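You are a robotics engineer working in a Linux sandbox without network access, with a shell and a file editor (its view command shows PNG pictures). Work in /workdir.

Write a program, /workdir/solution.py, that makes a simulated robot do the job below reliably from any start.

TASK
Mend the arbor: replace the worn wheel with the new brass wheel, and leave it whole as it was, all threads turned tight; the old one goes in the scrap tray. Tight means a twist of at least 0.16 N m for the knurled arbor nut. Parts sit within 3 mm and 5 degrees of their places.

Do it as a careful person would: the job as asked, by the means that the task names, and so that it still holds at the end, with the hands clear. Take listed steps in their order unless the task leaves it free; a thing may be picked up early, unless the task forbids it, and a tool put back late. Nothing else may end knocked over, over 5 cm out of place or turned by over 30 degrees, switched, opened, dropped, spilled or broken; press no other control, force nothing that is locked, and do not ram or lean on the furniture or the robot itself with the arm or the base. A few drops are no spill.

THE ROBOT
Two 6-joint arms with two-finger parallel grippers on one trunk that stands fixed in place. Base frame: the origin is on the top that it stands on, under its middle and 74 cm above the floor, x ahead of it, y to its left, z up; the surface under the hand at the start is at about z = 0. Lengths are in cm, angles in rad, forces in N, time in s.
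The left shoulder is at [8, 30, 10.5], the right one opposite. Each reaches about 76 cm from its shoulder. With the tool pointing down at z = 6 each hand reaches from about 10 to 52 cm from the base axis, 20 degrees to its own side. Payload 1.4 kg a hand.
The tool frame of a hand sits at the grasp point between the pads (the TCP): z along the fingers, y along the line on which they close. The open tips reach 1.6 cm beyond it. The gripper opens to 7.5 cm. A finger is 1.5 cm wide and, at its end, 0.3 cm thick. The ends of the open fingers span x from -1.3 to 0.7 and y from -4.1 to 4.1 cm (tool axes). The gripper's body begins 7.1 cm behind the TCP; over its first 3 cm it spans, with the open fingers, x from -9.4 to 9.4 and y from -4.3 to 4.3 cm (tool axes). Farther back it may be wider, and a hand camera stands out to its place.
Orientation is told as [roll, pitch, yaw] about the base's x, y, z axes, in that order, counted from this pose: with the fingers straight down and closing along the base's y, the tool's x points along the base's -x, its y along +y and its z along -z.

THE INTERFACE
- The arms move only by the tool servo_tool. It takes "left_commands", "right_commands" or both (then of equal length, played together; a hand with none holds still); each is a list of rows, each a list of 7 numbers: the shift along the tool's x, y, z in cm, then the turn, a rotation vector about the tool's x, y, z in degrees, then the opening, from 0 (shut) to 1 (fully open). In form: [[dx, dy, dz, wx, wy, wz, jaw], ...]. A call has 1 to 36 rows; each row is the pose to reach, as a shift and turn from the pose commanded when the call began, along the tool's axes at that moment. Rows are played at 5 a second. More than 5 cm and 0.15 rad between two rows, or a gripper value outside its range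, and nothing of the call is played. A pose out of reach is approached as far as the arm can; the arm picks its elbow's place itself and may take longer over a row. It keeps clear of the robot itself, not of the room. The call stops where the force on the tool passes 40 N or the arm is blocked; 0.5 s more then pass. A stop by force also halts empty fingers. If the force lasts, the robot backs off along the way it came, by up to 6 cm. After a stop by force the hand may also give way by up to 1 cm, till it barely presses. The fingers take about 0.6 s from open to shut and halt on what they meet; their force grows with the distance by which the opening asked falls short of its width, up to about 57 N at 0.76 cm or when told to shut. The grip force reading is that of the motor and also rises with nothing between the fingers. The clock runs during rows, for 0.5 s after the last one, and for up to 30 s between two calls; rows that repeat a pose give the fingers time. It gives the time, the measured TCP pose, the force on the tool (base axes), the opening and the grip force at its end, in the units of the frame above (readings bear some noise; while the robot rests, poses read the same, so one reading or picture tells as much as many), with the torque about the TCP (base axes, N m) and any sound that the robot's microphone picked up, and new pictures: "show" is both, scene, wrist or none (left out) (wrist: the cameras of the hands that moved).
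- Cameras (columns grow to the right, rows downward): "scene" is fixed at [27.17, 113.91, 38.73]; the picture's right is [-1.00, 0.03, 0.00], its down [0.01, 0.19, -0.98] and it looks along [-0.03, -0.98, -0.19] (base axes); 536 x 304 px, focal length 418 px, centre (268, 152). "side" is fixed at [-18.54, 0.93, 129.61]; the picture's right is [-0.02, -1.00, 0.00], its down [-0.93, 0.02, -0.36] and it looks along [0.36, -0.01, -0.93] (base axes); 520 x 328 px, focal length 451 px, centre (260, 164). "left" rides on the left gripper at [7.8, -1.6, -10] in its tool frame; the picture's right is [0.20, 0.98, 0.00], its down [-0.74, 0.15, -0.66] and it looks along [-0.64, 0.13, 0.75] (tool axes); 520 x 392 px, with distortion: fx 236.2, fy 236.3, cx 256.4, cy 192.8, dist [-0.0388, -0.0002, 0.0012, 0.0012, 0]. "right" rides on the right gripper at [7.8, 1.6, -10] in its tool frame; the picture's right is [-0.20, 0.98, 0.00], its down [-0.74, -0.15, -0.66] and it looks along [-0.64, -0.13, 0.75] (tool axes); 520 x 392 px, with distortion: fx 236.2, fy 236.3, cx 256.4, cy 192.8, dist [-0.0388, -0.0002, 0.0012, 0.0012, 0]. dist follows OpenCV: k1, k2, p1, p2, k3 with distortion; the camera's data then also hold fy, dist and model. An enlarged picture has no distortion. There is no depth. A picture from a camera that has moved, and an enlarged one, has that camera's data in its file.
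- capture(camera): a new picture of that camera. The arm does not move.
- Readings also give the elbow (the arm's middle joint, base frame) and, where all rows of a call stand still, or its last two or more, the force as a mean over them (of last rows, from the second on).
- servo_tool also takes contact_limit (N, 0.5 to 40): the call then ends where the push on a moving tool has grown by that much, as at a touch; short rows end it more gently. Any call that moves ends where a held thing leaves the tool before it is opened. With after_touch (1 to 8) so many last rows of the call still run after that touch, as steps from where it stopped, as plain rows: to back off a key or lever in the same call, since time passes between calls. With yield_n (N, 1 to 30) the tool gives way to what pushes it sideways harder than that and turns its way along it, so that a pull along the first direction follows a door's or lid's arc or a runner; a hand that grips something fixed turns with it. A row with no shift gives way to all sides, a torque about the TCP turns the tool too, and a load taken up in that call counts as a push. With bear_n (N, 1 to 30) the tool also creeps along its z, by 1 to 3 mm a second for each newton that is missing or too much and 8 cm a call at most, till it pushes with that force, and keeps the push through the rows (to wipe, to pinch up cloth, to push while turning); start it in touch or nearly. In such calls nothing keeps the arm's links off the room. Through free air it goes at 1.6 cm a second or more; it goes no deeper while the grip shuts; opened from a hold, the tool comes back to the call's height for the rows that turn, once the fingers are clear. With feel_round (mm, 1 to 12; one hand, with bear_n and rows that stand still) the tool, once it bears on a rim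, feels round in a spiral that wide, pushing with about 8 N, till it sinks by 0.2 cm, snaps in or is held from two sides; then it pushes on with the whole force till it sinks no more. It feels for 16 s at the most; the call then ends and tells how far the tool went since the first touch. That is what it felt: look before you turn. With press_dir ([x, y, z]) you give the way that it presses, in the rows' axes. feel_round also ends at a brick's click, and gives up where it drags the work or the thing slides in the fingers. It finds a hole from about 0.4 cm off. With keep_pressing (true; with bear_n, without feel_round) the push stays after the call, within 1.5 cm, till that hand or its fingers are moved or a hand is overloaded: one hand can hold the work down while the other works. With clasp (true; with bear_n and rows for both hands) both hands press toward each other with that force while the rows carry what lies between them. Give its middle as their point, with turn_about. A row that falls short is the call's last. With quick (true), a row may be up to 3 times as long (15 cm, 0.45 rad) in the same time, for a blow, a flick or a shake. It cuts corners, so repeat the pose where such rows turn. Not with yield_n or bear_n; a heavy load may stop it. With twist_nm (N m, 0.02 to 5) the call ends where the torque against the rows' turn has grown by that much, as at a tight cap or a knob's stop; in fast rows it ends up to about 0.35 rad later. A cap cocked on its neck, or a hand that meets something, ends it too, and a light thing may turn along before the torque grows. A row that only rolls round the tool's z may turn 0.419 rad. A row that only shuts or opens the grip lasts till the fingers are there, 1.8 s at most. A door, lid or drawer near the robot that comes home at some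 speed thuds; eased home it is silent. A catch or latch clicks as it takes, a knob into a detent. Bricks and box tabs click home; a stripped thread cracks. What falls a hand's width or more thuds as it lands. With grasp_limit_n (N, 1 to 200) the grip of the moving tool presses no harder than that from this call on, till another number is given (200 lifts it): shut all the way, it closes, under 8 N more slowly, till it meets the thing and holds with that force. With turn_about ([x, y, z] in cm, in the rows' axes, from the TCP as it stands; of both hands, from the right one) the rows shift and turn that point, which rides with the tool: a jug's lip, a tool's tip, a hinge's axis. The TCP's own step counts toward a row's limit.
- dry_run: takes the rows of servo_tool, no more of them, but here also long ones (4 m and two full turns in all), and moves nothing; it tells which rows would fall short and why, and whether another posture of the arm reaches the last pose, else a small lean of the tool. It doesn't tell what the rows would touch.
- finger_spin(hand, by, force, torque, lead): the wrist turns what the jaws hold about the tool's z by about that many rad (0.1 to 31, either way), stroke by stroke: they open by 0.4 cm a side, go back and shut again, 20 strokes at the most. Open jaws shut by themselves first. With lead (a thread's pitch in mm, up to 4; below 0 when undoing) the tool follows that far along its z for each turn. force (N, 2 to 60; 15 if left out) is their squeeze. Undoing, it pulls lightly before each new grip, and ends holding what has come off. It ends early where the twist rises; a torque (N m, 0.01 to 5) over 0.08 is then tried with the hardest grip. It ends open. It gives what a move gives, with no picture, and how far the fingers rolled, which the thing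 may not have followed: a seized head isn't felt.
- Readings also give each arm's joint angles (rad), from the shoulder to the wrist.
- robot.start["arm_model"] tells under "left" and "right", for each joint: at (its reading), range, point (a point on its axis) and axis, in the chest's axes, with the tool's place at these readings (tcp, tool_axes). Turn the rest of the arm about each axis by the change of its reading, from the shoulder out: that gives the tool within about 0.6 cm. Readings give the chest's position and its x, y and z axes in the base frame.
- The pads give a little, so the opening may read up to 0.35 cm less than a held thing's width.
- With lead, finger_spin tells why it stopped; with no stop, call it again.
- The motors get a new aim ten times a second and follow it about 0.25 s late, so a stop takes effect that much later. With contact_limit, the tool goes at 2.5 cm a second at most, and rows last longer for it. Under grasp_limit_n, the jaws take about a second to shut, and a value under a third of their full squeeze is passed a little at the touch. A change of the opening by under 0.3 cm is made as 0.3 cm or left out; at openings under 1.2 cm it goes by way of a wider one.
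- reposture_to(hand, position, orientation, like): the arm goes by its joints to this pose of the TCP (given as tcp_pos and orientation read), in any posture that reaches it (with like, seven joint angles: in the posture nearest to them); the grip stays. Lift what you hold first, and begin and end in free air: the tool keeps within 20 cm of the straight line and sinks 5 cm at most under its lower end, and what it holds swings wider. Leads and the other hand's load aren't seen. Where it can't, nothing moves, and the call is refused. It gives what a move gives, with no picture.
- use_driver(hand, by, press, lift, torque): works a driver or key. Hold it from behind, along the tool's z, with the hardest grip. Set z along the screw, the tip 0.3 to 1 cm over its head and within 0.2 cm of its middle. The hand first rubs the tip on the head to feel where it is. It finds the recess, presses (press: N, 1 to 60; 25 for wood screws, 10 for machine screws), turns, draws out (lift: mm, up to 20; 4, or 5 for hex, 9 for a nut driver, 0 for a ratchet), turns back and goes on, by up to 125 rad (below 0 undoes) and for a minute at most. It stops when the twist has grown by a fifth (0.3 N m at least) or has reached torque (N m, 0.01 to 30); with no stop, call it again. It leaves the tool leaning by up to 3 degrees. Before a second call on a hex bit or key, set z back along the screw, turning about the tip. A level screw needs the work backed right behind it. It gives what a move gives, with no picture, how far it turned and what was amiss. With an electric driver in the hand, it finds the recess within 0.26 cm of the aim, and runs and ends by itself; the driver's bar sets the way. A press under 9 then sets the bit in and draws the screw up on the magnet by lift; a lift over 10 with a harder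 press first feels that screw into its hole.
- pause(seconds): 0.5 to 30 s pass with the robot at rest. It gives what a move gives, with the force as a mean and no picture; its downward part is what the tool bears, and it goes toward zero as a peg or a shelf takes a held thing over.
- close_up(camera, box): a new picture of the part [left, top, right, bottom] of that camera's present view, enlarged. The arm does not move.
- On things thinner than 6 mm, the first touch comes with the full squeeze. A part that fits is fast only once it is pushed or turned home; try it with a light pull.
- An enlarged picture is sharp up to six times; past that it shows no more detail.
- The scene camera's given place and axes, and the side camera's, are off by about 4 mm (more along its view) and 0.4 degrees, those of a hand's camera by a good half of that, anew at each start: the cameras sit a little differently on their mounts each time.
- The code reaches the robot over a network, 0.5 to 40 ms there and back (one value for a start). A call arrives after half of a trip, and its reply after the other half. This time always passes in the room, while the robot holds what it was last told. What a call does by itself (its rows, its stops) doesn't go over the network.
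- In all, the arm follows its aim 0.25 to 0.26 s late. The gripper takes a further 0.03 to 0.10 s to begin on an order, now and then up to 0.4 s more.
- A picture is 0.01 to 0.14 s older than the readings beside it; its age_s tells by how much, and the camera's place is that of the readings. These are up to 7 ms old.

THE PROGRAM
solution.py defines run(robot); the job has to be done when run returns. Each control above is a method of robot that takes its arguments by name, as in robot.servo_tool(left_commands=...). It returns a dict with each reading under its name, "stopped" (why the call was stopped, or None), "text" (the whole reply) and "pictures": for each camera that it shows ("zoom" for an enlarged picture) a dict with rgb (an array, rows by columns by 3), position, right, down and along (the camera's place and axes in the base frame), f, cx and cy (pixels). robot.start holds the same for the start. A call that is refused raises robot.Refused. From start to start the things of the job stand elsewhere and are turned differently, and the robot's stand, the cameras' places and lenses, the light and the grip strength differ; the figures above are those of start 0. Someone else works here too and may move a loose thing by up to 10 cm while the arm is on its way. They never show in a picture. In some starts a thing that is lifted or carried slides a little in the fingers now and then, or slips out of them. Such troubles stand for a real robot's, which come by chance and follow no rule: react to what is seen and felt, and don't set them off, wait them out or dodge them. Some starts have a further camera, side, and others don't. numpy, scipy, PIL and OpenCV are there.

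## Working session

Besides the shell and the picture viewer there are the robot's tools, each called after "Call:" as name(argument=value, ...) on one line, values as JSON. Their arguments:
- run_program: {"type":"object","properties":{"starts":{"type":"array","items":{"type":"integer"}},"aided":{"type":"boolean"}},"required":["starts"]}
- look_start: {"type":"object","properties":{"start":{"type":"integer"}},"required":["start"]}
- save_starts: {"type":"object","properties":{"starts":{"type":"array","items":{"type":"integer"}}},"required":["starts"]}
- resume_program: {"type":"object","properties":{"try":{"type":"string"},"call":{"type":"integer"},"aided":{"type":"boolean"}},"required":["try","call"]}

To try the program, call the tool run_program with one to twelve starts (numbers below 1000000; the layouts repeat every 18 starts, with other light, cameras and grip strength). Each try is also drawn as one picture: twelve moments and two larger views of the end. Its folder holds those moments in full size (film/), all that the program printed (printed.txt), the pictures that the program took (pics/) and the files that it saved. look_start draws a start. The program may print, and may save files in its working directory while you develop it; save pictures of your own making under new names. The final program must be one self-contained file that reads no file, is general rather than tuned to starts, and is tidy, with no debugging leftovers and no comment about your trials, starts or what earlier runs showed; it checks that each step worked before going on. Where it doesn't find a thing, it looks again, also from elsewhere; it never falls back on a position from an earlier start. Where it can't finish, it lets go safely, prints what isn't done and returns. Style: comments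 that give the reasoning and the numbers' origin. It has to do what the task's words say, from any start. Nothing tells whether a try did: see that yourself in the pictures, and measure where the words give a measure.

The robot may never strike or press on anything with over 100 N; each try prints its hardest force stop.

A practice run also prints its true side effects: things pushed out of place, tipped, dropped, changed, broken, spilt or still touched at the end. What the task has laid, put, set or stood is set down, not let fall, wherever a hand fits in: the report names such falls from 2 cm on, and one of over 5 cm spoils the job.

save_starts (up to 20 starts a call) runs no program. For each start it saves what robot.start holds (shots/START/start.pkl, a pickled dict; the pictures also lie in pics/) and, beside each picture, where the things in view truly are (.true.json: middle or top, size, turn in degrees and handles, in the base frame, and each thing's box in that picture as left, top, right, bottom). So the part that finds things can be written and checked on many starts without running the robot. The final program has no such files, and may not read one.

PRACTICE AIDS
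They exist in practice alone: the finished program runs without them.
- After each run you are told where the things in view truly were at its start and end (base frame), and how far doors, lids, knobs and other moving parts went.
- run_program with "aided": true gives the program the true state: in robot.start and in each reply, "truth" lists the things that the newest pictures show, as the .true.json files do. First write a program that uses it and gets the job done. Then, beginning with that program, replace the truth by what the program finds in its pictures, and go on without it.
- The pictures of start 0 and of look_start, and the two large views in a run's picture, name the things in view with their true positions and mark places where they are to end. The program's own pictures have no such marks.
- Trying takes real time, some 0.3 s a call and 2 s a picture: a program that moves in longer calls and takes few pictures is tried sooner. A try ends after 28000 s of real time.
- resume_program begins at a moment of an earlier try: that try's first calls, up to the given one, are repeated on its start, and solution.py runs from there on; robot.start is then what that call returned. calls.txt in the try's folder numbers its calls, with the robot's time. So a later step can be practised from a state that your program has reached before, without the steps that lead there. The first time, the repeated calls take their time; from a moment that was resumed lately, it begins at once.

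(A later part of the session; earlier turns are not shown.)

View /workdir/runs/019_start7/film.png

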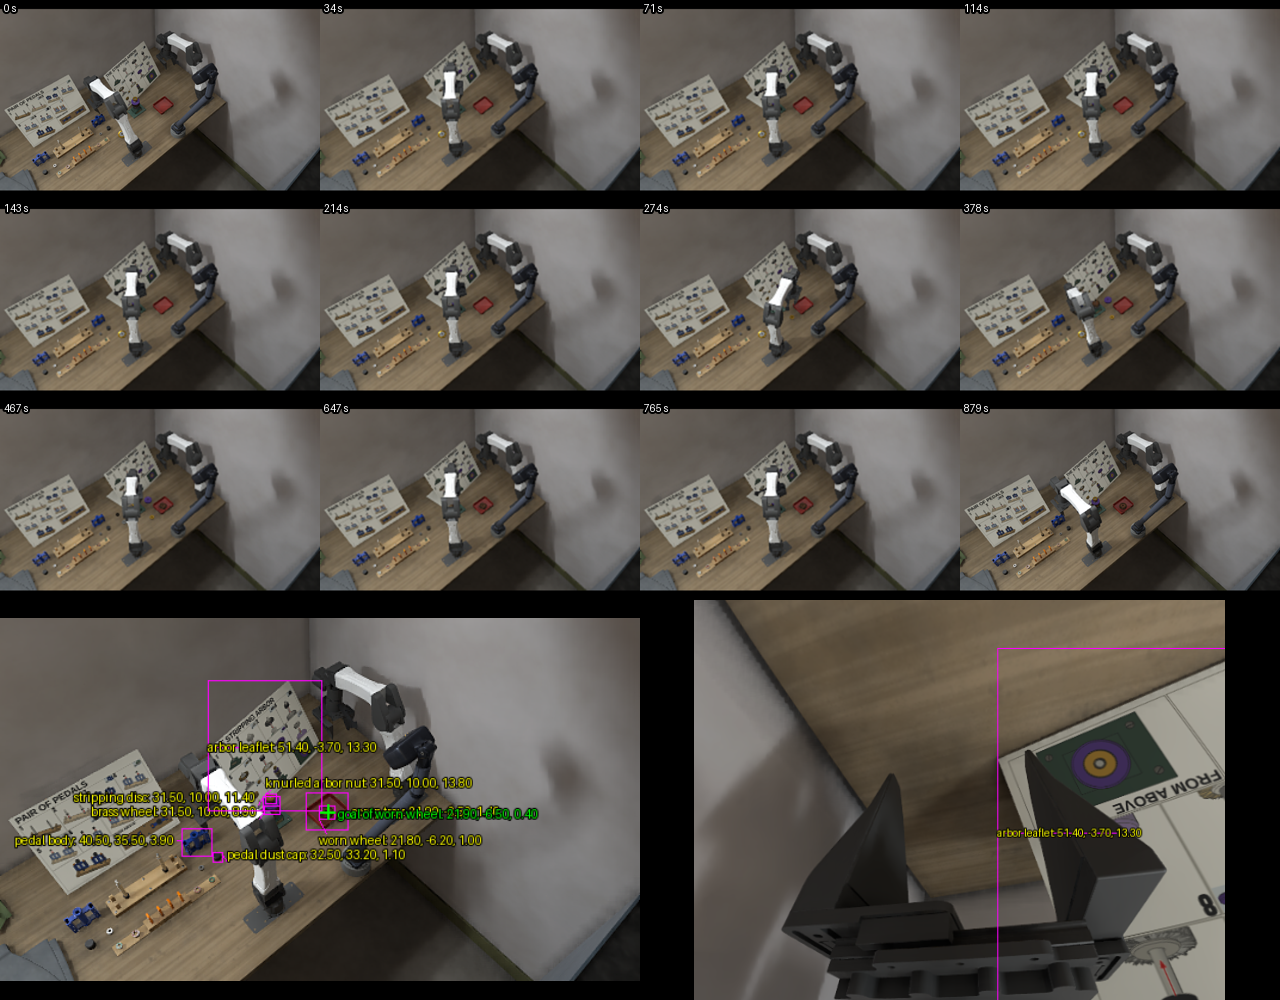

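```bash
cd /workdir && wc -l src/*.py && cat build.sh && cat src/a_head.py src/b_arm.py
```

```text
   94 src/a_head.py
  220 src/b_arm.py
  186 src/c_vis.py
  255 src/d_scene.py
  396 src/e_job.py
   11 src/x1.py
   14 src/x2.py
   49 src/z_dev.py
 1225 total
#!/bin/bash
cd /workdir; cat src/[a-e]_*.py src/z_dev.py > solution.py; echo "MAXMISHAP=${1:-2}" >> solution.py; python3 -m py_compile solution.py
"""Mend the arbor: swap its worn wheel for the brass wheel, with the left arm and its camera.

1. Look round, find the arbor, and calibrate arm and camera on it.
2. Undo the nut; lay nut, flange, disc and spacer on bare table; lay the worn wheel in the tray.
3. Slide on brass wheel, spacer, disc and flange; run the nut down and turn it tight.

Lengths are in cm and forces in N; angles are in rad, but spin, pitch and lean are in degrees.
"""
import copy
from collections import namedtuple

import cv2
import numpy as np
from scipy import ndimage
from scipy.optimize import least_squares
from scipy.spatial.transform import Rotation

UP = np.array([0.0, 0.0, 1.0])
DOWN = np.diag([-1.0, 1.0, -1.0])  # the tool's axes at orientation [0, 0, 0]


class Mishap(Exception):
    """A step went wrong in a way that a fresh look and another attempt may mend."""


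class GiveUp(Exception):
    """The job cannot be finished."""


def turn(vector):
    """The matrix of a rotation vector."""
    return cv2.Rodrigues(np.asarray(vector, float))[0]


def turn_vector(matrix):
    return Rotation.from_matrix(matrix).as_rotvec()


def length(vectors):
    return np.linalg.norm(vectors, axis=-1)


def ring(radius, z, count=72):
    """Points on a level circle about the z axis."""
    angle = np.arange(count) * 2 * np.pi / count
    return np.c_[radius * np.cos(angle), radius * np.sin(angle), np.full(count, z)]


def lathe(*profile):
    """Points on a round body, from (radius, height) pairs."""
    return np.vstack([ring(radius, z) for radius, z in profile])


# ---------------------------------------------------------------- the things of the job

# All sizes are those of the parts themselves; where anything lies is found by looking.
# seat: height of the underside on the assembled arbor. hold: height of the pinch above the
# underside, which leaves the fingertips a millimetre clear. pattern: the colours at given radii
# of the top face. bodies: shapes whose outlines show as edges (rim, hub, bore).
Part = namedtuple("Part", "name radius height seat hold pattern bodies")
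NUT = Part("nut", 1.6, 1.7, 12.96, 1.2, [(1.1, "yellow")],
           [lathe((1.59, 0.67), (1.59, 1.68)), ring(0.55, 1.75)])
FLANGE = Part("flange", 1.6, 0.9, 12.04, 0.8, [(1.1, "steel")],
              [ring(1.62, 0.78), ring(0.56, 0.9)])
DISC = Part("stripping disc", 2.8, 1.3, 10.72, 0.85, [(1.2, "purple"), (2.3, "purple")],
            [lathe((2.84, 0.17), (2.84, 1.11)), ring(0.55, 1.3)])
SPACER = Part("spacer", 1.2, 1.2, 9.5, 0.85, [(0.9, "dark")],
              [lathe((1.2, 0.03), (1.2, 1.13)), ring(0.55, 1.2)])
WORN = Part("worn wheel", 2.8, 1.2, 8.3, 0.85, [(1.1, "rust"), (2.3, "dark")],
            [ring(1.77, 1.0), ring(0.55, 1.2)])
BRASS = Part("brass wheel", 2.8, 1.2, 8.3, 0.85, [(1.1, "steel"), (2.3, "yellow")],
             [ring(1.77, 1.0), ring(0.55, 1.2)])
SHAFT_TOP = 14.37
THREAD_PITCH = 0.15
THREAD_LENGTH = 0.92  # the nut's way from tight to free; above that it rests on a plain pilot
PLATE = np.array([[x, y, 0.61] for x in (-4, 4) for y in (-5.5, 5.5)])  # top of the green foot
TRAY = np.array([[x, y, z] for x in (-6, 6) for y in (-5, 5) for z in (0, 2.8)])
TRAY_FLOOR = 0.4


def fingertip(opening, side):
    """The corners of a finger's last 2 cm, in the tool's frame."""
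    corners = [(0.7, 0, 1.6), (0.7, 0.27, 1.6), (-0.5, 0, 1.6), (0.7, 0, -0.4), (0.7, 0.65, -0.4), (-2, 0, -0.4)]
    return (corners + np.array([0, opening / 2, 0])) * [1, side, 1]


def hand_points(opening):
    """Points on fingers, gripper body and camera that could meet something, in the tool's frame."""
    half = [*fingertip(opening, 1), (0.7, opening / 2 + 2.6, -5.6), (-6, opening / 2 + 1, -5.6),
            (-9.4, 2, -7.1), (-7.5, 4.3, -7.1), (-3, 4.3, -7.1), (2, 4.3, -7.1), (6, 3.5, -8), (9.4, 3.5, -8),
            (9.4, 0, -8)]
    return np.vstack([half, np.multiply(half, [1, -1, 1])])


# ---------------------------------------------------------------- the arm

JOINTS = [0, 1, 3, 4, 5, 6]  # the readings list seven joints, of which the third is fixed
# Friction holds each joint this far behind its command (half of the measured hysteresis).
DRAG = np.array([6, 18, 17, 12, 10, 9]) * 1e-3
FULL_OPENING = 7.5
GRIP_DEPTH = 1.3  # parts are pinched this far beyond the TCP; the fingertips then touch 0.75 lower


class Chain:
    """Kinematics of the left arm, from the robot's own description of it."""

    def __init__(self, start):
        model, chest = start["arm_model"]["left"], np.array(start["chest position"])
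        self.zero = np.array(model["at"])[JOINTS]
        self.low, self.high = np.array(model["range"])[JOINTS].T
        self.points = np.array(model["point"])[JOINTS] + chest
        self.axes = np.array(model["axis"], float)[JOINTS]
        self.axes /= length(self.axes)[:, None]
        self.tcp = np.array(model["tcp"]) + chest
        self.tool = Rotation.from_matrix(np.array(model["tool_axes"]).T).as_matrix()

    def corrected(self, offsets, tilt, rise):
        """This chain with errors in the joints' zeros, on a stand that is tilted and raised."""
        new, lean = copy.copy(self), turn([*tilt, 0])
        new.zero = self.zero - offsets
        new.points, new.tcp = self.points @ lean.T + rise * UP, lean @ self.tcp + rise * UP
        new.axes, new.tool = self.axes @ lean.T, lean @ self.tool
        return new

    def walk(self, q):
        """The TCP, the tool's axes, and each joint's point and axis at the joint angles q."""
        spun, shift, points, axes = np.eye(3), np.zeros(3), [], []
        for point, axis, angle in zip(self.points, self.axes, q - self.zero):
            points.append(spun @ point + shift)
            axes.append(spun @ axis)
            spun = spun @ turn(axis * angle)
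            shift = points[-1] - spun @ point
        return spun @ self.tcp + shift, spun @ self.tool, np.array(points), np.array(axes)

    def pose(self, q):
        return self.walk(q)[:2]

    def solve(self, tcp, tool, seed):
        """Joint angles for a pose, or None where it leaves no room to overcome the drag."""
        q = np.array(seed, float)
        for _ in range(40):
            now, axes_now, points, axes = self.walk(q)
            error = np.r_[tcp - now, 20 * turn_vector(tool @ axes_now.T)]  # a 20 cm hand
            if np.abs(error).max() < 2e-3:
                return q if np.all((q > self.low + DRAG + 0.012) & (q < self.high - DRAG - 0.012)) else None
            slope = np.vstack([np.cross(axes, now - points).T, 20 * axes.T])
            step = np.linalg.solve(slope.T @ slope + 0.05 * np.eye(6), slope.T @ error)
            q += step * min(1, 0.4 / np.abs(step).max())
        return None

    def bearing(self, point):
        """The direction from the arm's foot to a point."""
        away = point - self.points[0]
        return np.arctan2(away[1], away[0])

    def reach(self, point, spin, pitch, lean=0):
        """Joint angles that bring the grip to a point, or None.

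        The fingers are pitched from the vertical, away from the arm's foot at spin 0; spin swings
        that about the vertical, so a held part stays level. Lean tips all of it farther outward.
        """
        bearing = self.bearing(point)
        spin, pitch, lean = np.radians([spin, pitch, lean])
        tool = turn(bearing * UP) @ turn([0, -lean, 0]) @ turn(spin * UP) @ turn([0, -pitch, 0]) @ DOWN
        seed = self.zero + [-bearing, 0, 0, 0, 0, spin]
        return self.solve(point - GRIP_DEPTH * tool[:, 2], tool, seed)

    def reach_leaning(self, point, spin, pitch):
        """As reach, with the least lean that will do: high up the wrist cannot point straight down."""
        for lean in range(0, 60, 4):
            q = self.reach(point, spin, pitch, lean)
            if q is not None:
                return q
        return None


class Arm:
    """Moves the left arm along paths of joint angles.

    servo_tool takes steps from the commanded pose, which no reading tells, so the commanded joint
    angles are kept in `aim`. `q` holds the measured ones, and `chain` says where these truly are.
    """

    def __init__(self, robot):
        self.robot = robot
        self.nominal = self.chain = Chain(robot.start)
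        self.read(robot.start)
        self.aim, self.opening = self.q, FULL_OPENING

    def read(self, reply):
        self.q = np.array(reply["left_joint angles"])[JOINTS]
        self.width = reply["left_grip_width"]
        self.force = np.array(reply["left_wrist_force"])
        self.twist = reply["left_ft_torque"][2]

    def grip_point(self):
        tcp, tool = self.chain.pose(self.q)
        return tcp + GRIP_DEPTH * tool[:, 2]

    def attitude(self):
        """The hand's present spin and pitch."""
        tool = self.chain.pose(self.q)[1]
        closing = turn(-self.chain.bearing(self.grip_point()) * UP) @ tool[:, 1]
        return np.degrees([np.arctan2(-closing[0], closing[1]), np.arcsin(-tool[2, 0])])

    def rows(self, path):
        tcp, tool = self.nominal.pose(self.aim)
        jaw = min(1.0, self.opening / FULL_OPENING)
        return [np.r_[tool.T @ (at - tcp), np.degrees(turn_vector(tool.T @ axes)), jaw].tolist()
                for at, axes in map(self.nominal.pose, path)]

    def divide(self, path):
        """The path from the present aim on, in steps within a row's 5 cm and 0.15 rad."""
        steps = [self.aim]
        for goal in path:
            count = 1
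            while True:
                part = np.linspace(steps[-1], goal, count + 1)
                poses = [self.nominal.pose(q) for q in part]
                size = max(max(length(a[0] - b[0]) / 3.5, length(turn_vector(a[1].T @ b[1])) / 0.145)
                           for a, b in zip(poses, poses[1:]))
                if size <= 1:
                    break
                count = int(np.ceil(count * size))
            steps.extend(part[1:])
        return steps[1:]

    def play(self, path, **options):
        """Command these joint angles one after the other; a Mishap if the robot cuts that short."""
        steps = self.divide(path)
        for first in range(0, len(steps), 36):
            part = steps[first:first + 36]
            reply = self.robot.servo_tool(left_commands=self.rows(part), **options)
            self.read(reply)
            self.aim = part[-1]
            if reply["stopped"] or "out of reach" in reply["text"]:
                self.aim = self.q
                raise Mishap(reply["stopped"] or "a pose was out of reach")

    def forget_aim(self):
        """After a stop the commanded pose is known only to within the drag: name it anew."""
        tcp, tool = self.nominal.pose(self.q)
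        aim = self.q
        self.read(self.robot.reposture_to(
            hand="left", position=tcp.tolist(), like=np.insert(aim, 2, 0).tolist(),
            orientation=Rotation.from_matrix(tool @ DOWN).as_euler("xyz").tolist()))
        self.aim = aim

    def allows(self, path):
        """Whether the robot would follow this path without meeting itself."""
        return "every row is in reach" in self.robot.dry_run(left_commands=self.rows(path))["text"]

    def glide(self, path, **options):
        """Follow a path to a millimetre or two, each joint commanded ahead by its drag."""
        if any(q is None for q in path):
            raise Mishap("a pose is beyond the arm's joints")
        path = np.array([self.q, *path])
        way = np.clip(np.diff(path, axis=0) / 3e-4, -1, 1)
        aims = list(path + DRAG * np.vstack([way[:1], way]))
        self.play(aims + aims[-1:], **options)

    def line(self, goal, step=0.6):
        """Glide straight to the pose of these joint angles, `step` cm a row."""
        if goal is None:
            raise Mishap("a pose is beyond the arm's joints")
        (start, axes), (end, end_axes) = self.chain.pose(self.q), self.chain.pose(goal)
        swing = turn_vector(end_axes @ axes.T)
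        count = int(max(2, np.ceil(length(end - start) / step), np.ceil(length(swing) / 0.1)))
        path = []
        for share in np.arange(1, count + 1) / count:
            near = self.q + share * (goal - self.q)
            q = self.chain.solve(start + share * (end - start), turn(share * swing) @ axes, near)
            path.append(near if q is None else q)
        self.glide(path)

    def settle(self, goal, within=0.15, nudges=2):
        """Nudge the joints that stuck short of their goal or slid past it."""
        for _ in range(nudges):
            if length(self.chain.pose(goal)[0] - self.chain.pose(self.q)[0]) < within:
                return
            error, lead = goal - self.q, self.aim - self.q
            pulling = lead * np.sign(error) > 0.6 * DRAG
            aim = np.where(pulling, self.aim + 0.9 * error, goal + 0.85 * DRAG * np.sign(error))
            aim = np.where(np.abs(error) > 1.5e-3, aim, self.q + 0.8 * lead)
            aim = np.clip(aim, goal - 1.6 * DRAG, goal + 1.6 * DRAG)  # more would lean on what stops the hand
            self.play([(self.aim + aim) / 2, aim, aim])

    def creep(self, point, settle=False):
        """A short, fine move of the grip to a point, at spin 0.

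        The first joint has 2 mm of backlash at the hand, so the wrist's roll makes the sideways
        part instead: the grip is only 4.4 cm off its axis.
        """
        points, axes = self.chain.walk(self.q)[2:]
        grip = self.grip_point()
        q = self.q.copy()
        q[5] += ((point - grip) @ axes[1]) / (np.cross(axes[5], grip - points[5]) @ axes[1])
        tool = self.chain.pose(q)[1]
        goal = self.chain.solve(point - GRIP_DEPTH * tool[:, 2], tool, q)
        self.line(goal, step=0.15)
        if settle:
            self.settle(goal, within=0.08)

    def open(self, width):
        """Take the strain off the joints, so that the hand does not spring, and open the fingers."""
        self.play([self.q])
        self.opening = min(width, FULL_OPENING)
        self.play([self.aim])

    def close(self, force):
        self.opening = 0
        self.play([self.aim], grasp_limit_n=force)
```

```bash
cd /workdir && cat src/c_vis.py
```

```text
# ---------------------------------------------------------------- pictures

class Picture:
    """An enlarged (and so undistorted) picture of the hand camera, with the arm's angles.

    Colours are logarithms of channel ratios, which hardly change with exposure or shade; the 12
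    keeps the grain of dark pixels from passing for colour.
    """

    def __init__(self, shot, q):
        self.q, self.focal = q, shot["f"]
        self.centre = np.array([shot["cx"], shot["cy"]]) - 0.5
        self.log = np.log(cv2.GaussianBlur(shot["rgb"].astype(np.float32), (0, 0), 0.7) + 12)
        self.red = self.log[..., 0] - self.log[..., 1]
        self.blue = self.log[..., 2] - self.log[..., 1]
        self.light = self.log.mean(2)
        self.eye = self.axes = self.masks = None

    def sort_colours(self, wood):
        """Name the colours by how they differ from the table's, which cancels the camera's cast.

        Each limit lies about halfway between the table and the material.
        """
        red, blue = self.red - wood[0], self.blue - wood[1]
        wooden = (np.abs(red) < 0.065) & (np.abs(blue) < 0.1)
        light = self.light - np.percentile(self.light[wooden] if wooden.any() else self.light, 60)
        dark, neutral = light < -0.6, (blue > 0.09) & (blue < 0.45) & (red > -0.25) & (red < -0.04)
        self.masks = {
            "wood": wooden & ~dark, "dark": dark, "steel": neutral & ~dark, "finger": dark | neutral & (light < -0.15),
            "purple": (blue > 0.45) & (red > -0.05), "green": (red < -0.22) & (blue < 0.45), "yellow": blue < -0.25,
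            "red": (red > 0.45) & (blue > -0.1), "rust": (red > 0.1) & (blue < 0.05) & (blue > -0.25)}
        self.masks["ground"] = self.masks["wood"] | self.masks["red"] | self.masks["green"]

    def shows(self, colour, points):
        """For each point, 1 where the picture has that colour in its direction."""
        return sample(self.masks[colour], self.pixels(points), 0)

    def pixels(self, points, camera=None):
        eye, axes = camera or (self.eye, self.axes)
        seen = (points - eye) @ axes
        return self.centre + self.focal * seen[..., :2] / np.maximum(seen[..., 2:], 0.1)

    def on_level(self, pixels, z):
        """Where the rays through these pixels meet the level plane at height z."""
        rays = np.insert((pixels - self.centre) / self.focal, 2, 1, axis=-1) @ self.axes.T
        return self.eye + rays * (z - self.eye[2]) / np.minimum(rays[..., 2:], -1e-3)


def sample(image, pixels, outside=np.nan):
    return ndimage.map_coordinates(image.astype(np.float32), [pixels[..., 1], pixels[..., 0]], order=1, cval=outside)


def silhouette(points, pixels, gap=4):
    """Points along the outline of a convex body, about `gap` pixels apart, and its outward normals."""
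    hull = cv2.convexHull(pixels.astype(np.float32), returnPoints=False).ravel()
    first, second = hull, np.roll(hull, -1)
    sides = pixels[second] - pixels[first]
    walked = np.r_[0, np.cumsum(length(sides))]
    stops = np.arange(0, walked[-1], max(gap, walked[-1] / 150))
    side = np.searchsorted(walked, stops, "right") - 1
    share = ((stops - walked[side]) / length(sides[side]))[:, None]
    normals = sides[side, ::-1] * [1, -1] / length(sides[side])[:, None]
    return points[first[side]] * (1 - share) + points[second[side]] * share, normals


def find_edges(picture, pixels, normals, reach, inside=None):
    """The clearest edge within `reach` pixels along each normal: its place, and whether there is one.

    With the mask `inside`, only edges count that lead out of that mask.
    """
    steps = np.arange(-reach - 3, reach + 3.1, 0.5)
    line = pixels[:, None] + normals[:, None] * steps[:, None]
    values = np.exp([sample(picture.log[..., channel], line) for channel in range(3)])
    slope = np.nan_to_num(np.linalg.norm(ndimage.gaussian_filter1d(values, 1.5, axis=2, order=1), axis=0))
    valid = (slope >= np.roll(slope, 1, 1)) & (slope > np.roll(slope, -1, 1)) & (np.abs(steps) <= reach)
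    valid &= (np.roll(slope, 1, 1) > 0) & (np.roll(slope, -1, 1) > 0) & (slope > 0.7)
    if inside is not None:
        within = sample(inside, line)
        valid &= (np.roll(within, 6, 1) > 0.5) & (np.roll(within, -6, 1) < 0.5)
    best = np.argmax(valid * slope / (1 + (steps / reach) ** 2), 1).clip(1, len(steps) - 2)
    each = np.arange(len(best))
    before, peak, after = (slope[each, best + k] for k in (-1, 0, 1))
    offset = steps[best] + 0.25 * (before - after) / np.minimum(before - 2 * peak + after, -1e-9)
    return pixels + normals * offset[:, None], valid[each, best]


# What to look for in a picture: the outline of the convex hull of `body`, round the mask `inside`.
Outline = namedtuple("Outline", "picture body inside")


def fit_outlines(outlines, cameras, guess, doubt, reaches, start=None):
    """Adjust numbers till the outlines lie on edges; also the share of each outline that does.

    cameras(numbers) gives the camera's place and axes in each body's own frame. The numbers are
    held to `guess` within about `doubt`. Each round looks for edges within the next of `reaches`.
    """
    numbers = np.array(guess if start is None else start, float)
    for reach in reaches:
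        traces = []
        for (picture, body, inside), camera in zip(outlines, cameras(numbers)):
            points, normals = silhouette(body, picture.pixels(body, camera))
            edges, found = find_edges(picture, picture.pixels(points, camera), normals, reach, inside)
            traces.append((picture, points[found], normals[found], edges[found], len(found)))

        def gaps(x):
            return [((picture.pixels(points, camera) - edges) * normals).sum(1)
                    for (picture, points, normals, edges, _), camera in zip(traces, cameras(x))]

        def misfit(x):
            # Stray edges count little, and neighbours share their error, hence the low weight.
            gap = np.concatenate(gaps(x)) / (0.3 * reach)
            return np.r_[0.7 * np.sign(gap) * np.sqrt(np.log1p(gap ** 2)), (x - guess) / doubt]

        numbers = least_squares(misfit, numbers, x_scale=doubt, max_nfev=12, ftol=1e-3).x
    return numbers, np.array([np.sum(np.abs(gap) < 1.2) / trace[-1] for gap, trace in zip(gaps(numbers), traces)])


def best_shift(picture, bodies, camera, reach):
    """The shift in pixels, up to `reach`, that lays the bodies' outlines on the most edges."""
    slopes = [cv2.Sobel(picture.log, -1, *order, scale=1 / 8) for order in ((1, 0), (0, 1))]
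    shifts = np.mgrid[-reach:reach + 1, -reach:reach + 1].reshape(2, -1).T
    score = -0.05 * length(shifts) / reach
    for body in bodies:
        points, normals = silhouette(body, picture.pixels(body, camera))
        pixels = np.rint(picture.pixels(points, camera)).astype(int) + shifts[:, None]
        column, row = np.moveaxis(pixels.clip(0, np.array(picture.light.shape[::-1]) - 1), 2, 0)
        right, down = slopes[0][row, column], slopes[1][row, column]
        across = length(right * normals[:, :1] + down * normals[:, 1:])
        along = length(right * normals[:, 1:] - down * normals[:, :1])
        score = score + ((across - along) / (across + along + 0.03)).mean(1)
    return shifts[np.argmax(score)]


def fit_part(picture, part, place, axes, doubt, play):
    """Measure a part that is within `play` cm of a place (the middle of its underside).

    Returns its place, its axis, and the share of its outlines that lie on edges. `doubt` says how
    far x, y, z and the tilts about the first two of `axes` may be off.
    """
    def cameras(x):
        tilted = axes @ turn([x[3], x[4], 0])
        return [(tilted.T @ (picture.eye - x[:3]), tilted.T @ picture.axes)] * len(part.bodies)

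    guess, top = np.r_[place, 0, 0], place + part.height * axes[:, 2]
    reach = int(play * picture.focal / length(top - picture.eye))
    shift = best_shift(picture, part.bodies, cameras(guess)[0], reach)
    start = guess + np.r_[picture.on_level(picture.pixels(top) + shift, top[2]) - top, 0, 0]
    outlines = [Outline(picture, body, None) for body in part.bodies]
    x, shares = fit_outlines(outlines, cameras, guess, np.array(doubt), (5, 3, 2), start)
    return x[:3], axes @ turn([x[3], x[4], 0]) @ UP, shares.mean()


def likeness(picture, part, place):
    """How well the colours at a place match the part's top face, from 0 to 1."""
    return min(picture.shows(colour, place + ring(radius, part.height)).mean() for radius, colour in part.pattern)


CELL = 0.25
# The table as far as the left arm reaches, as a grid of points.
TABLE = np.insert(np.moveaxis(np.mgrid[-10:65:CELL, -35:65:CELL], 0, 2), 2, 0, axis=2)


def ring_shares(picture, colour, radius, z):
    """For each point of the table, the share of a ring above it that shows this colour."""
    half = int(radius / CELL) + 1
    kernel = np.abs(np.hypot(*np.mgrid[-half:half + 1, -half:half + 1]) - radius / CELL) < 0.6
    return cv2.filter2D(picture.shows(colour, TABLE + z * UP), -1, kernel / kernel.sum())


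def peaks(score, least):
    """The points of the table where a score peaks above `least`, best first."""
    score = ndimage.gaussian_filter(score, 1)
    found = (score == ndimage.maximum_filter(score, int(4 / CELL))) & (score > least)
    return list(TABLE[found][np.argsort(-score[found])])


def sightings(pictures, part):
    """Places where something lies that has the part's size and colours, with ground round it."""
    scores = []
    for picture in pictures:
        shares = [ring_shares(picture, colour, radius, part.height) for radius, colour in part.pattern]
        around = ring_shares(picture, "ground", part.radius + 0.9, part.height)
        scores.append(np.prod(shares, 0) * np.sqrt(around.clip(0)))
    return peaks(np.max(scores, 0), 0.5)
```

```bash
cd /workdir && cat src/d_scene.py
```

```text
# ---------------------------------------------------------------- knowing the bench

PITCH = 12  # upright fingers could not lift a part clear of the shaft: the wrist's range ends there
TRAVEL = 17.5  # height of the grip between places; what it holds clears the nut by 1.5 cm
AHEAD = (260, 130), 1.5  # middle and zoom of the view that holds the fingertips and what is under them
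SLACK = np.array([3.5, 1.5, 2, 2, 3, 2]) * 1e-3  # backlash in each joint, which the motors' readings miss


class Bench:
    """What the hand camera has found out, and the ways of the hand between the things."""

    def __init__(self, arm):
        self.arm, start = arm, arm.robot.start
        shot = start["pictures"]["left"]
        tool = Rotation.from_euler("xyz", start["left_orientation"]).as_matrix() @ DOWN
        self.mount = (tool.T @ np.subtract(shot["position"], start["left_tcp_pos"]),
                      tool.T @ np.array([shot["right"], shot["down"], shot["along"]]).T)
        self.foot = arm.chain.points[0] * [1, 1, 0]
        self.wood = self.arbor = self.arbor_axes = None
        self.views = []  # pictures that tell where the table is bare
        self.places = {}  # where each loose part was last seen or laid, by name
        self.decoys = {}  # other things that look like a part, by its name

    def camera(self, q, chain=None, mount=None):
        tcp, tool = (chain or self.arm.chain).pose(q)
        place, axes = mount or self.mount
        return tcp + tool @ place, tool @ axes

    def prepare(self, picture):
        picture.eye, picture.axes = self.camera(picture.q)
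        if self.wood is not None:
            picture.sort_colours(self.wood)
        return picture

    def look(self, middle=(260, 196), zoom=1):
        size = np.array(self.arm.robot.start["pictures"]["left"]["rgb"].shape[1::-1])
        half = size / zoom / 2
        middle = np.clip(middle, half, size - half)
        reply = self.arm.robot.close_up(camera="left", box=[int(v) for v in (*(middle - half), *(middle + half))])
        return self.prepare(Picture(reply["pictures"]["zoom"], self.arm.q))

    def fly(self, place, spin=0, pitch=PITCH, height=TRAVEL):
        """Rise to the travel height, then swing over a place."""
        arm = self.arm
        here = arm.grip_point()
        if here[2] < TRAVEL - 1:
            arm.line(arm.chain.reach_leaning(np.r_[here[:2], TRAVEL], *arm.attitude()), step=1.5)
        goal = arm.chain.reach_leaning(np.r_[place[:2], height], spin, pitch)
        if goal is None:
            raise Mishap("a place is out of the arm's reach")
        arm.play([goal + DRAG * np.clip((goal - arm.q) / 0.01, -1, 1)] * 3)

    def survey(self, wide=False):
        """Look over the table in front of the robot, or over all of it, from well above the arbor."""
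        rounds = [(22, (0, -25, -50, -75)), (35, (-80, -60, -40, -20))]
        if wide:
            rounds = [(18, range(30, -80, -20)), (28, range(-80, 40, 20)), (40, range(10, -90, -20))]
        self.views = []
        for radius, bearings in rounds:
            for bearing in np.radians(bearings):
                self.fly(self.foot + radius * turn(bearing * UP)[:, 0], pitch=0, height=21)
                self.views.append(self.look())
        if self.wood is None:  # the top of each picture looks straight down, mostly on bare table
            self.wood = [np.median([p.red[:60] for p in self.views]), np.median([p.blue[:60] for p in self.views])]
            self.views = [self.prepare(picture) for picture in self.views]

    def find_arbor(self):
        """Find the purple disc that stands over a green foot; the leaflet's pictures don't fit that."""
        for wide in (False, True):
            self.survey(wide)
            score = sum(ring_shares(p, "purple", 2.0, 11.5) * ring_shares(p, "green", 3.5, 0.6)
                        * (1 - ring_shares(p, "purple", 4.5, 11.5)) for p in self.views)
            for place in peaks(score, 0.3)[:2]:
                if self.calibrate(place):
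                    self.decoys = {part.name: sightings(self.views, part) for part in (NUT, FLANGE, SPACER)}
                    return
        raise GiveUp("the arbor was not found")

    def calibrate(self, place):
        """Fit the errors of joints, stand and camera mount to views of the arbor from all round.

        From then on, positions count from the true table top and the arbor stands upright.
        """
        arm, views, outward = self.arm, [], (place - self.foot) / length(place - self.foot)
        for back, spin, pitch in [(7, 0, 12), (1, 45, 10), (1, 90, 10), (1, 0, 22),
                                  (1, -45, 10), (1, -90, 10), (3, 0, 6), (0, 0, 12)]:
            self.fly(place - back * outward, spin, pitch, height=18)
            views.append(self.look(*AHEAD))
        middles = []
        for picture in views:
            blobs, count = ndimage.label(picture.masks["purple"])
            if not count:
                return False
            blob = np.argwhere(blobs == 1 + np.argmax(np.bincount(blobs.ravel())[1:]))
            middles.append(cv2.minEnclosingCircle(blob[:, ::-1].astype(np.float32))[0])

        # Unknowns: five joint zeros, the stand's tilt and height, the camera's shift and turn, the
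        # arbor's x, y and turn, and last each view's backlash. The first joint's zero only turns
        # the whole picture of the world, so it need not be known.
        def model(x):
            return (arm.nominal.corrected(np.r_[0, x[:5]], x[5:7], x[7]),
                    (self.mount[0] + x[8:11], turn(x[11:14]) @ self.mount[1]), np.r_[x[14:16], 0], turn(x[16] * UP))

        def from_arbor(x):
            chain, mount, arbor, axes = model(x)
            slacks = x[17:].reshape(-1, 6) if len(x) > 17 else np.zeros(len(views))
            cameras = [self.camera(picture.q + slack, chain, mount) for picture, slack in zip(views, slacks)]
            return [(axes.T @ (eye - arbor), axes.T @ turned) for eye, turned in cameras], mount

        def cameras(x):
            each, mount = from_arbor(x)
            return [camera for one in each for camera in (one, one, one, mount, mount)]

        def rough_misfit(x):
            seen = [p.pixels((DISC.seat + DISC.height / 2) * UP, camera) for p, camera in zip(views, from_arbor(x)[0])]
            return np.r_[np.subtract(seen, middles).ravel() / 2, (x - guess) / doubt]

        guess = np.r_[np.zeros(14), place[:2], 0]
        doubt = np.r_[0.02, 0.02, 0.04, 0.04, 0.06, 0.015, 0.015, 0.7, [0.3] * 3, [0.004] * 3, 5, 5, 3]
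        x = least_squares(rough_misfit, guess, x_scale=doubt).x
        corners = np.vstack([PLATE * [share, share, 1] for share in (0.7, 0.8, 0.9)])
        each = from_arbor(x)[0]
        x[16] = max(np.radians(range(-90, 90, 3)), key=lambda angle: sum(
            sample(p.masks["green"], p.pixels(corners @ turn(angle * UP).T, camera), 0).sum()
            for p, camera in zip(views, each)))
        # The survey's pictures were taken with the first joint turned, which shows the stand's tilt.
        views += [p for p in self.views if p.shows("purple", place + ring(2, DISC.seat + DISC.height)).mean() > 0.5]
        outlines = [Outline(p, body, p.masks[colour]) for p in views for body, colour in (
            (DISC.bodies[0] + DISC.seat * UP, "purple"), (PLATE, "green"), (NUT.bodies[0] + NUT.seat * UP, "yellow"),
            (fingertip(arm.width, 1), "finger"), (fingertip(arm.width, -1), "finger"))]
        x = fit_outlines(outlines, cameras, guess, doubt, (16, 8), x)[0]
        zeros = np.zeros(6 * len(views))
        x, shares = fit_outlines(outlines, cameras, np.r_[guess, zeros], np.r_[doubt, np.tile(SLACK, len(views))], (8, 4, 2),
                                 np.r_[x, zeros])
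        LOG('cal', np.degrees(x[:7]), x[7:11], x[14:17], shares.reshape(-1, 5).mean(0), len(views), shares.reshape(-1, 5)[8:, :3].mean(1), (x[17:].reshape(-1, 6).std(0) * 1e3).round(1))
        if shares.reshape(-1, 5)[:, :3].mean(0).min() < 0.3:  # about 0.6 of each is in plain view
            return False
        arm.chain, self.mount, self.arbor, self.arbor_axes = model(x)
        self.views = [self.prepare(picture) for picture in self.views + views[:len(middles)]]
        return True

    def look_at_arbor(self):
        """A picture placed by the arbor's foot, and how far the grip is from where it is read."""
        picture = self.look(*AHEAD)

        def cameras(slack):
            eye, axes = self.camera(picture.q + slack)
            return [(self.arbor_axes.T @ (eye - self.arbor), self.arbor_axes.T @ axes)]

        slack, share = fit_outlines([Outline(picture, PLATE, picture.masks["green"])], cameras,
                             np.zeros(6), SLACK, (5, 2))
        picture.eye, picture.axes = self.camera(picture.q + slack)
        off = self.arm.chain.pose(picture.q + slack)[0] - self.arm.chain.pose(picture.q)[0]
        LOG('   plate', (slack * 1e3).round(), share, off)
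        return picture, off

    def seen_clear(self, points):
        """For each point, whether some picture saw bare table through it."""
        return np.max([picture.shows("wood", points) for picture in self.views], 0) > 0.5

    def crowding(self, q, opening):
        """A cost for the hand at these angles being near the arbor or in space not seen to be clear."""
        tcp, tool = self.arm.chain.pose(q)
        points = tcp + hand_points(opening) @ tool.T
        # The wheels stand out 2.8 cm and the foot's block 3.6; 2 cm more of room costs nothing.
        gaps = length(points[:, :2] - self.arbor[:2]) - np.where(points[:, 2] < 5, 3.6, 2.8)
        gaps = np.maximum(gaps, points[:, 2] - SHAFT_TOP)
        return 4 * max(0, 2 - gaps.min()) ** 2 + 3 * np.mean(~self.seen_clear(points))

    def approaches(self, point, opening, pitch, spins=range(-105, 106, 15)):
        """The ways down to a grip at this point, as (cost, spin, joint angles on the way)."""
        chain, ways = self.arm.chain, []
        for spin in spins:
            low, near = chain.reach(point, spin, pitch), chain.reach(point + 4 * UP, spin, pitch)
            if low is None or near is None:
                continue
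            high = chain.reach_leaning(np.r_[point[:2], TRAVEL], spin, pitch)
            if high is not None:
                path = [high, (high + near) / 2, near, low]
                ways.append((sum(self.crowding(q, opening) for q in path[1:]) + abs(spin) / 90, spin, path))
        return sorted(ways, key=lambda way: way[0])

    def choose_attitude(self, point, opening, pitches):
        """The least of these pitches, and the best spin, at which the hand gets to a point."""
        for pitch in pitches:
            for cost, spin, path in self.approaches(point, opening, pitch):
                if cost < 30 and self.arm.allows(path):  # at 30 the hand would graze the arbor
                    LOG('  attitude', point, spin, pitch, round(cost, 1))
                    return spin, pitch
        raise Mishap("the hand finds no way to %s" % np.round(point, 1))

    def bare_spot(self, part, pitch):
        """A spot near the arbor with room for a part and the fingers, and the spin to get there."""
        spots = TABLE[::6, ::6].reshape(-1, 3)
        from_foot, from_arbor = length(spots - self.foot), length(spots - self.arbor)
        spots = spots[(from_foot > 21) & (from_foot < 43) & (from_arbor > 12) & (from_arbor < 35)]
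        room = lathe(*[(radius, 0) for radius in np.linspace(0.5, part.radius + 2.5, 5)])[::3]
        spots = spots[self.seen_clear(spots[:, None] + room).all(1)]
        for name, place in self.places.items():
            if name != part.name:
                spots = spots[length(spots - place) > part.radius + 5.5]
        options = []
        for spot in sorted(spots, key=lambda spot: length(spot - self.arbor))[:40]:
            for cost, spin, path in self.approaches(spot + part.hold * UP, 2 * part.radius + 2, pitch, (-40, 0, 40))[:1]:
                options.append((cost + length(spot - self.arbor) / 4, spot, spin, path))
        for cost, spot, spin, path in sorted(options, key=lambda option: option[0]):
            if self.arm.allows(path):
                LOG('  spot', spot, spin, round(cost, 1), len(spots))
                return spot, spin
        raise Mishap("no bare spot for the " + part.name)

    def tray_in(self, pictures):
        """The tray's middle and axes from the picture that shows most of it, or None."""
        patches = []
        for picture in pictures:
            blobs, count = ndimage.label(picture.shows("red", TABLE + 1.5 * UP) > 0.5)
            patches += [(TABLE[blobs == 1 + np.argmax(np.bincount(blobs.ravel())[1:])], picture)] if count else []
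        patch, picture = max(patches, key=lambda each: len(each[0]), default=([], None))
        if len(patch) * CELL ** 2 < 50:  # of its 120 square cm
            return None

        def cameras(x):
            return [(turn(-x[2] * UP) @ (picture.eye - np.r_[x[:2], 0]), turn(-x[2] * UP) @ picture.axes)]

        middle, _, angle = cv2.minAreaRect(patch[:, :2].astype(np.float32))
        fits = [fit_outlines([Outline(picture, TRAY, picture.masks["red"])], cameras,
                             np.r_[middle, np.radians(angle + quarter)], np.array([3, 3, 0.5]), (20, 8, 3))
                for quarter in (0, 90)]
        x, share = max(fits, key=lambda fit: fit[1][0])
        LOG('  tray', x, [f[1] for f in fits], len(patch) * CELL ** 2)
        return (np.r_[x[:2], 0], turn(x[2] * UP)) if share[0] > 0.25 else None

    def find_tray(self):
        for wide in (None, False, True):
            if wide is not None:
                self.survey(wide)
            tray = self.tray_in(self.views)
            if tray is not None:
                return tray
        raise GiveUp("the scrap tray was not found")

    def candidates(self, part):
        """Places where a loose part may lie: the last known one, then those that new looks show."""
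        last = self.places.get(part.name)
        if last is not None:
            yield last
        for wide in ([None] if last is None else []) + [False, True]:
            if wide is not None:
                self.survey(wide)
            found = [place for place in sightings(self.views, part)
                     if all(length(place - decoy) > 2 for decoy in self.decoys.get(part.name, []))]
            LOG('  sightings', part.name, found)
            yield from [place for place in found if 15 < length(place - self.foot) < 58][:3]
```

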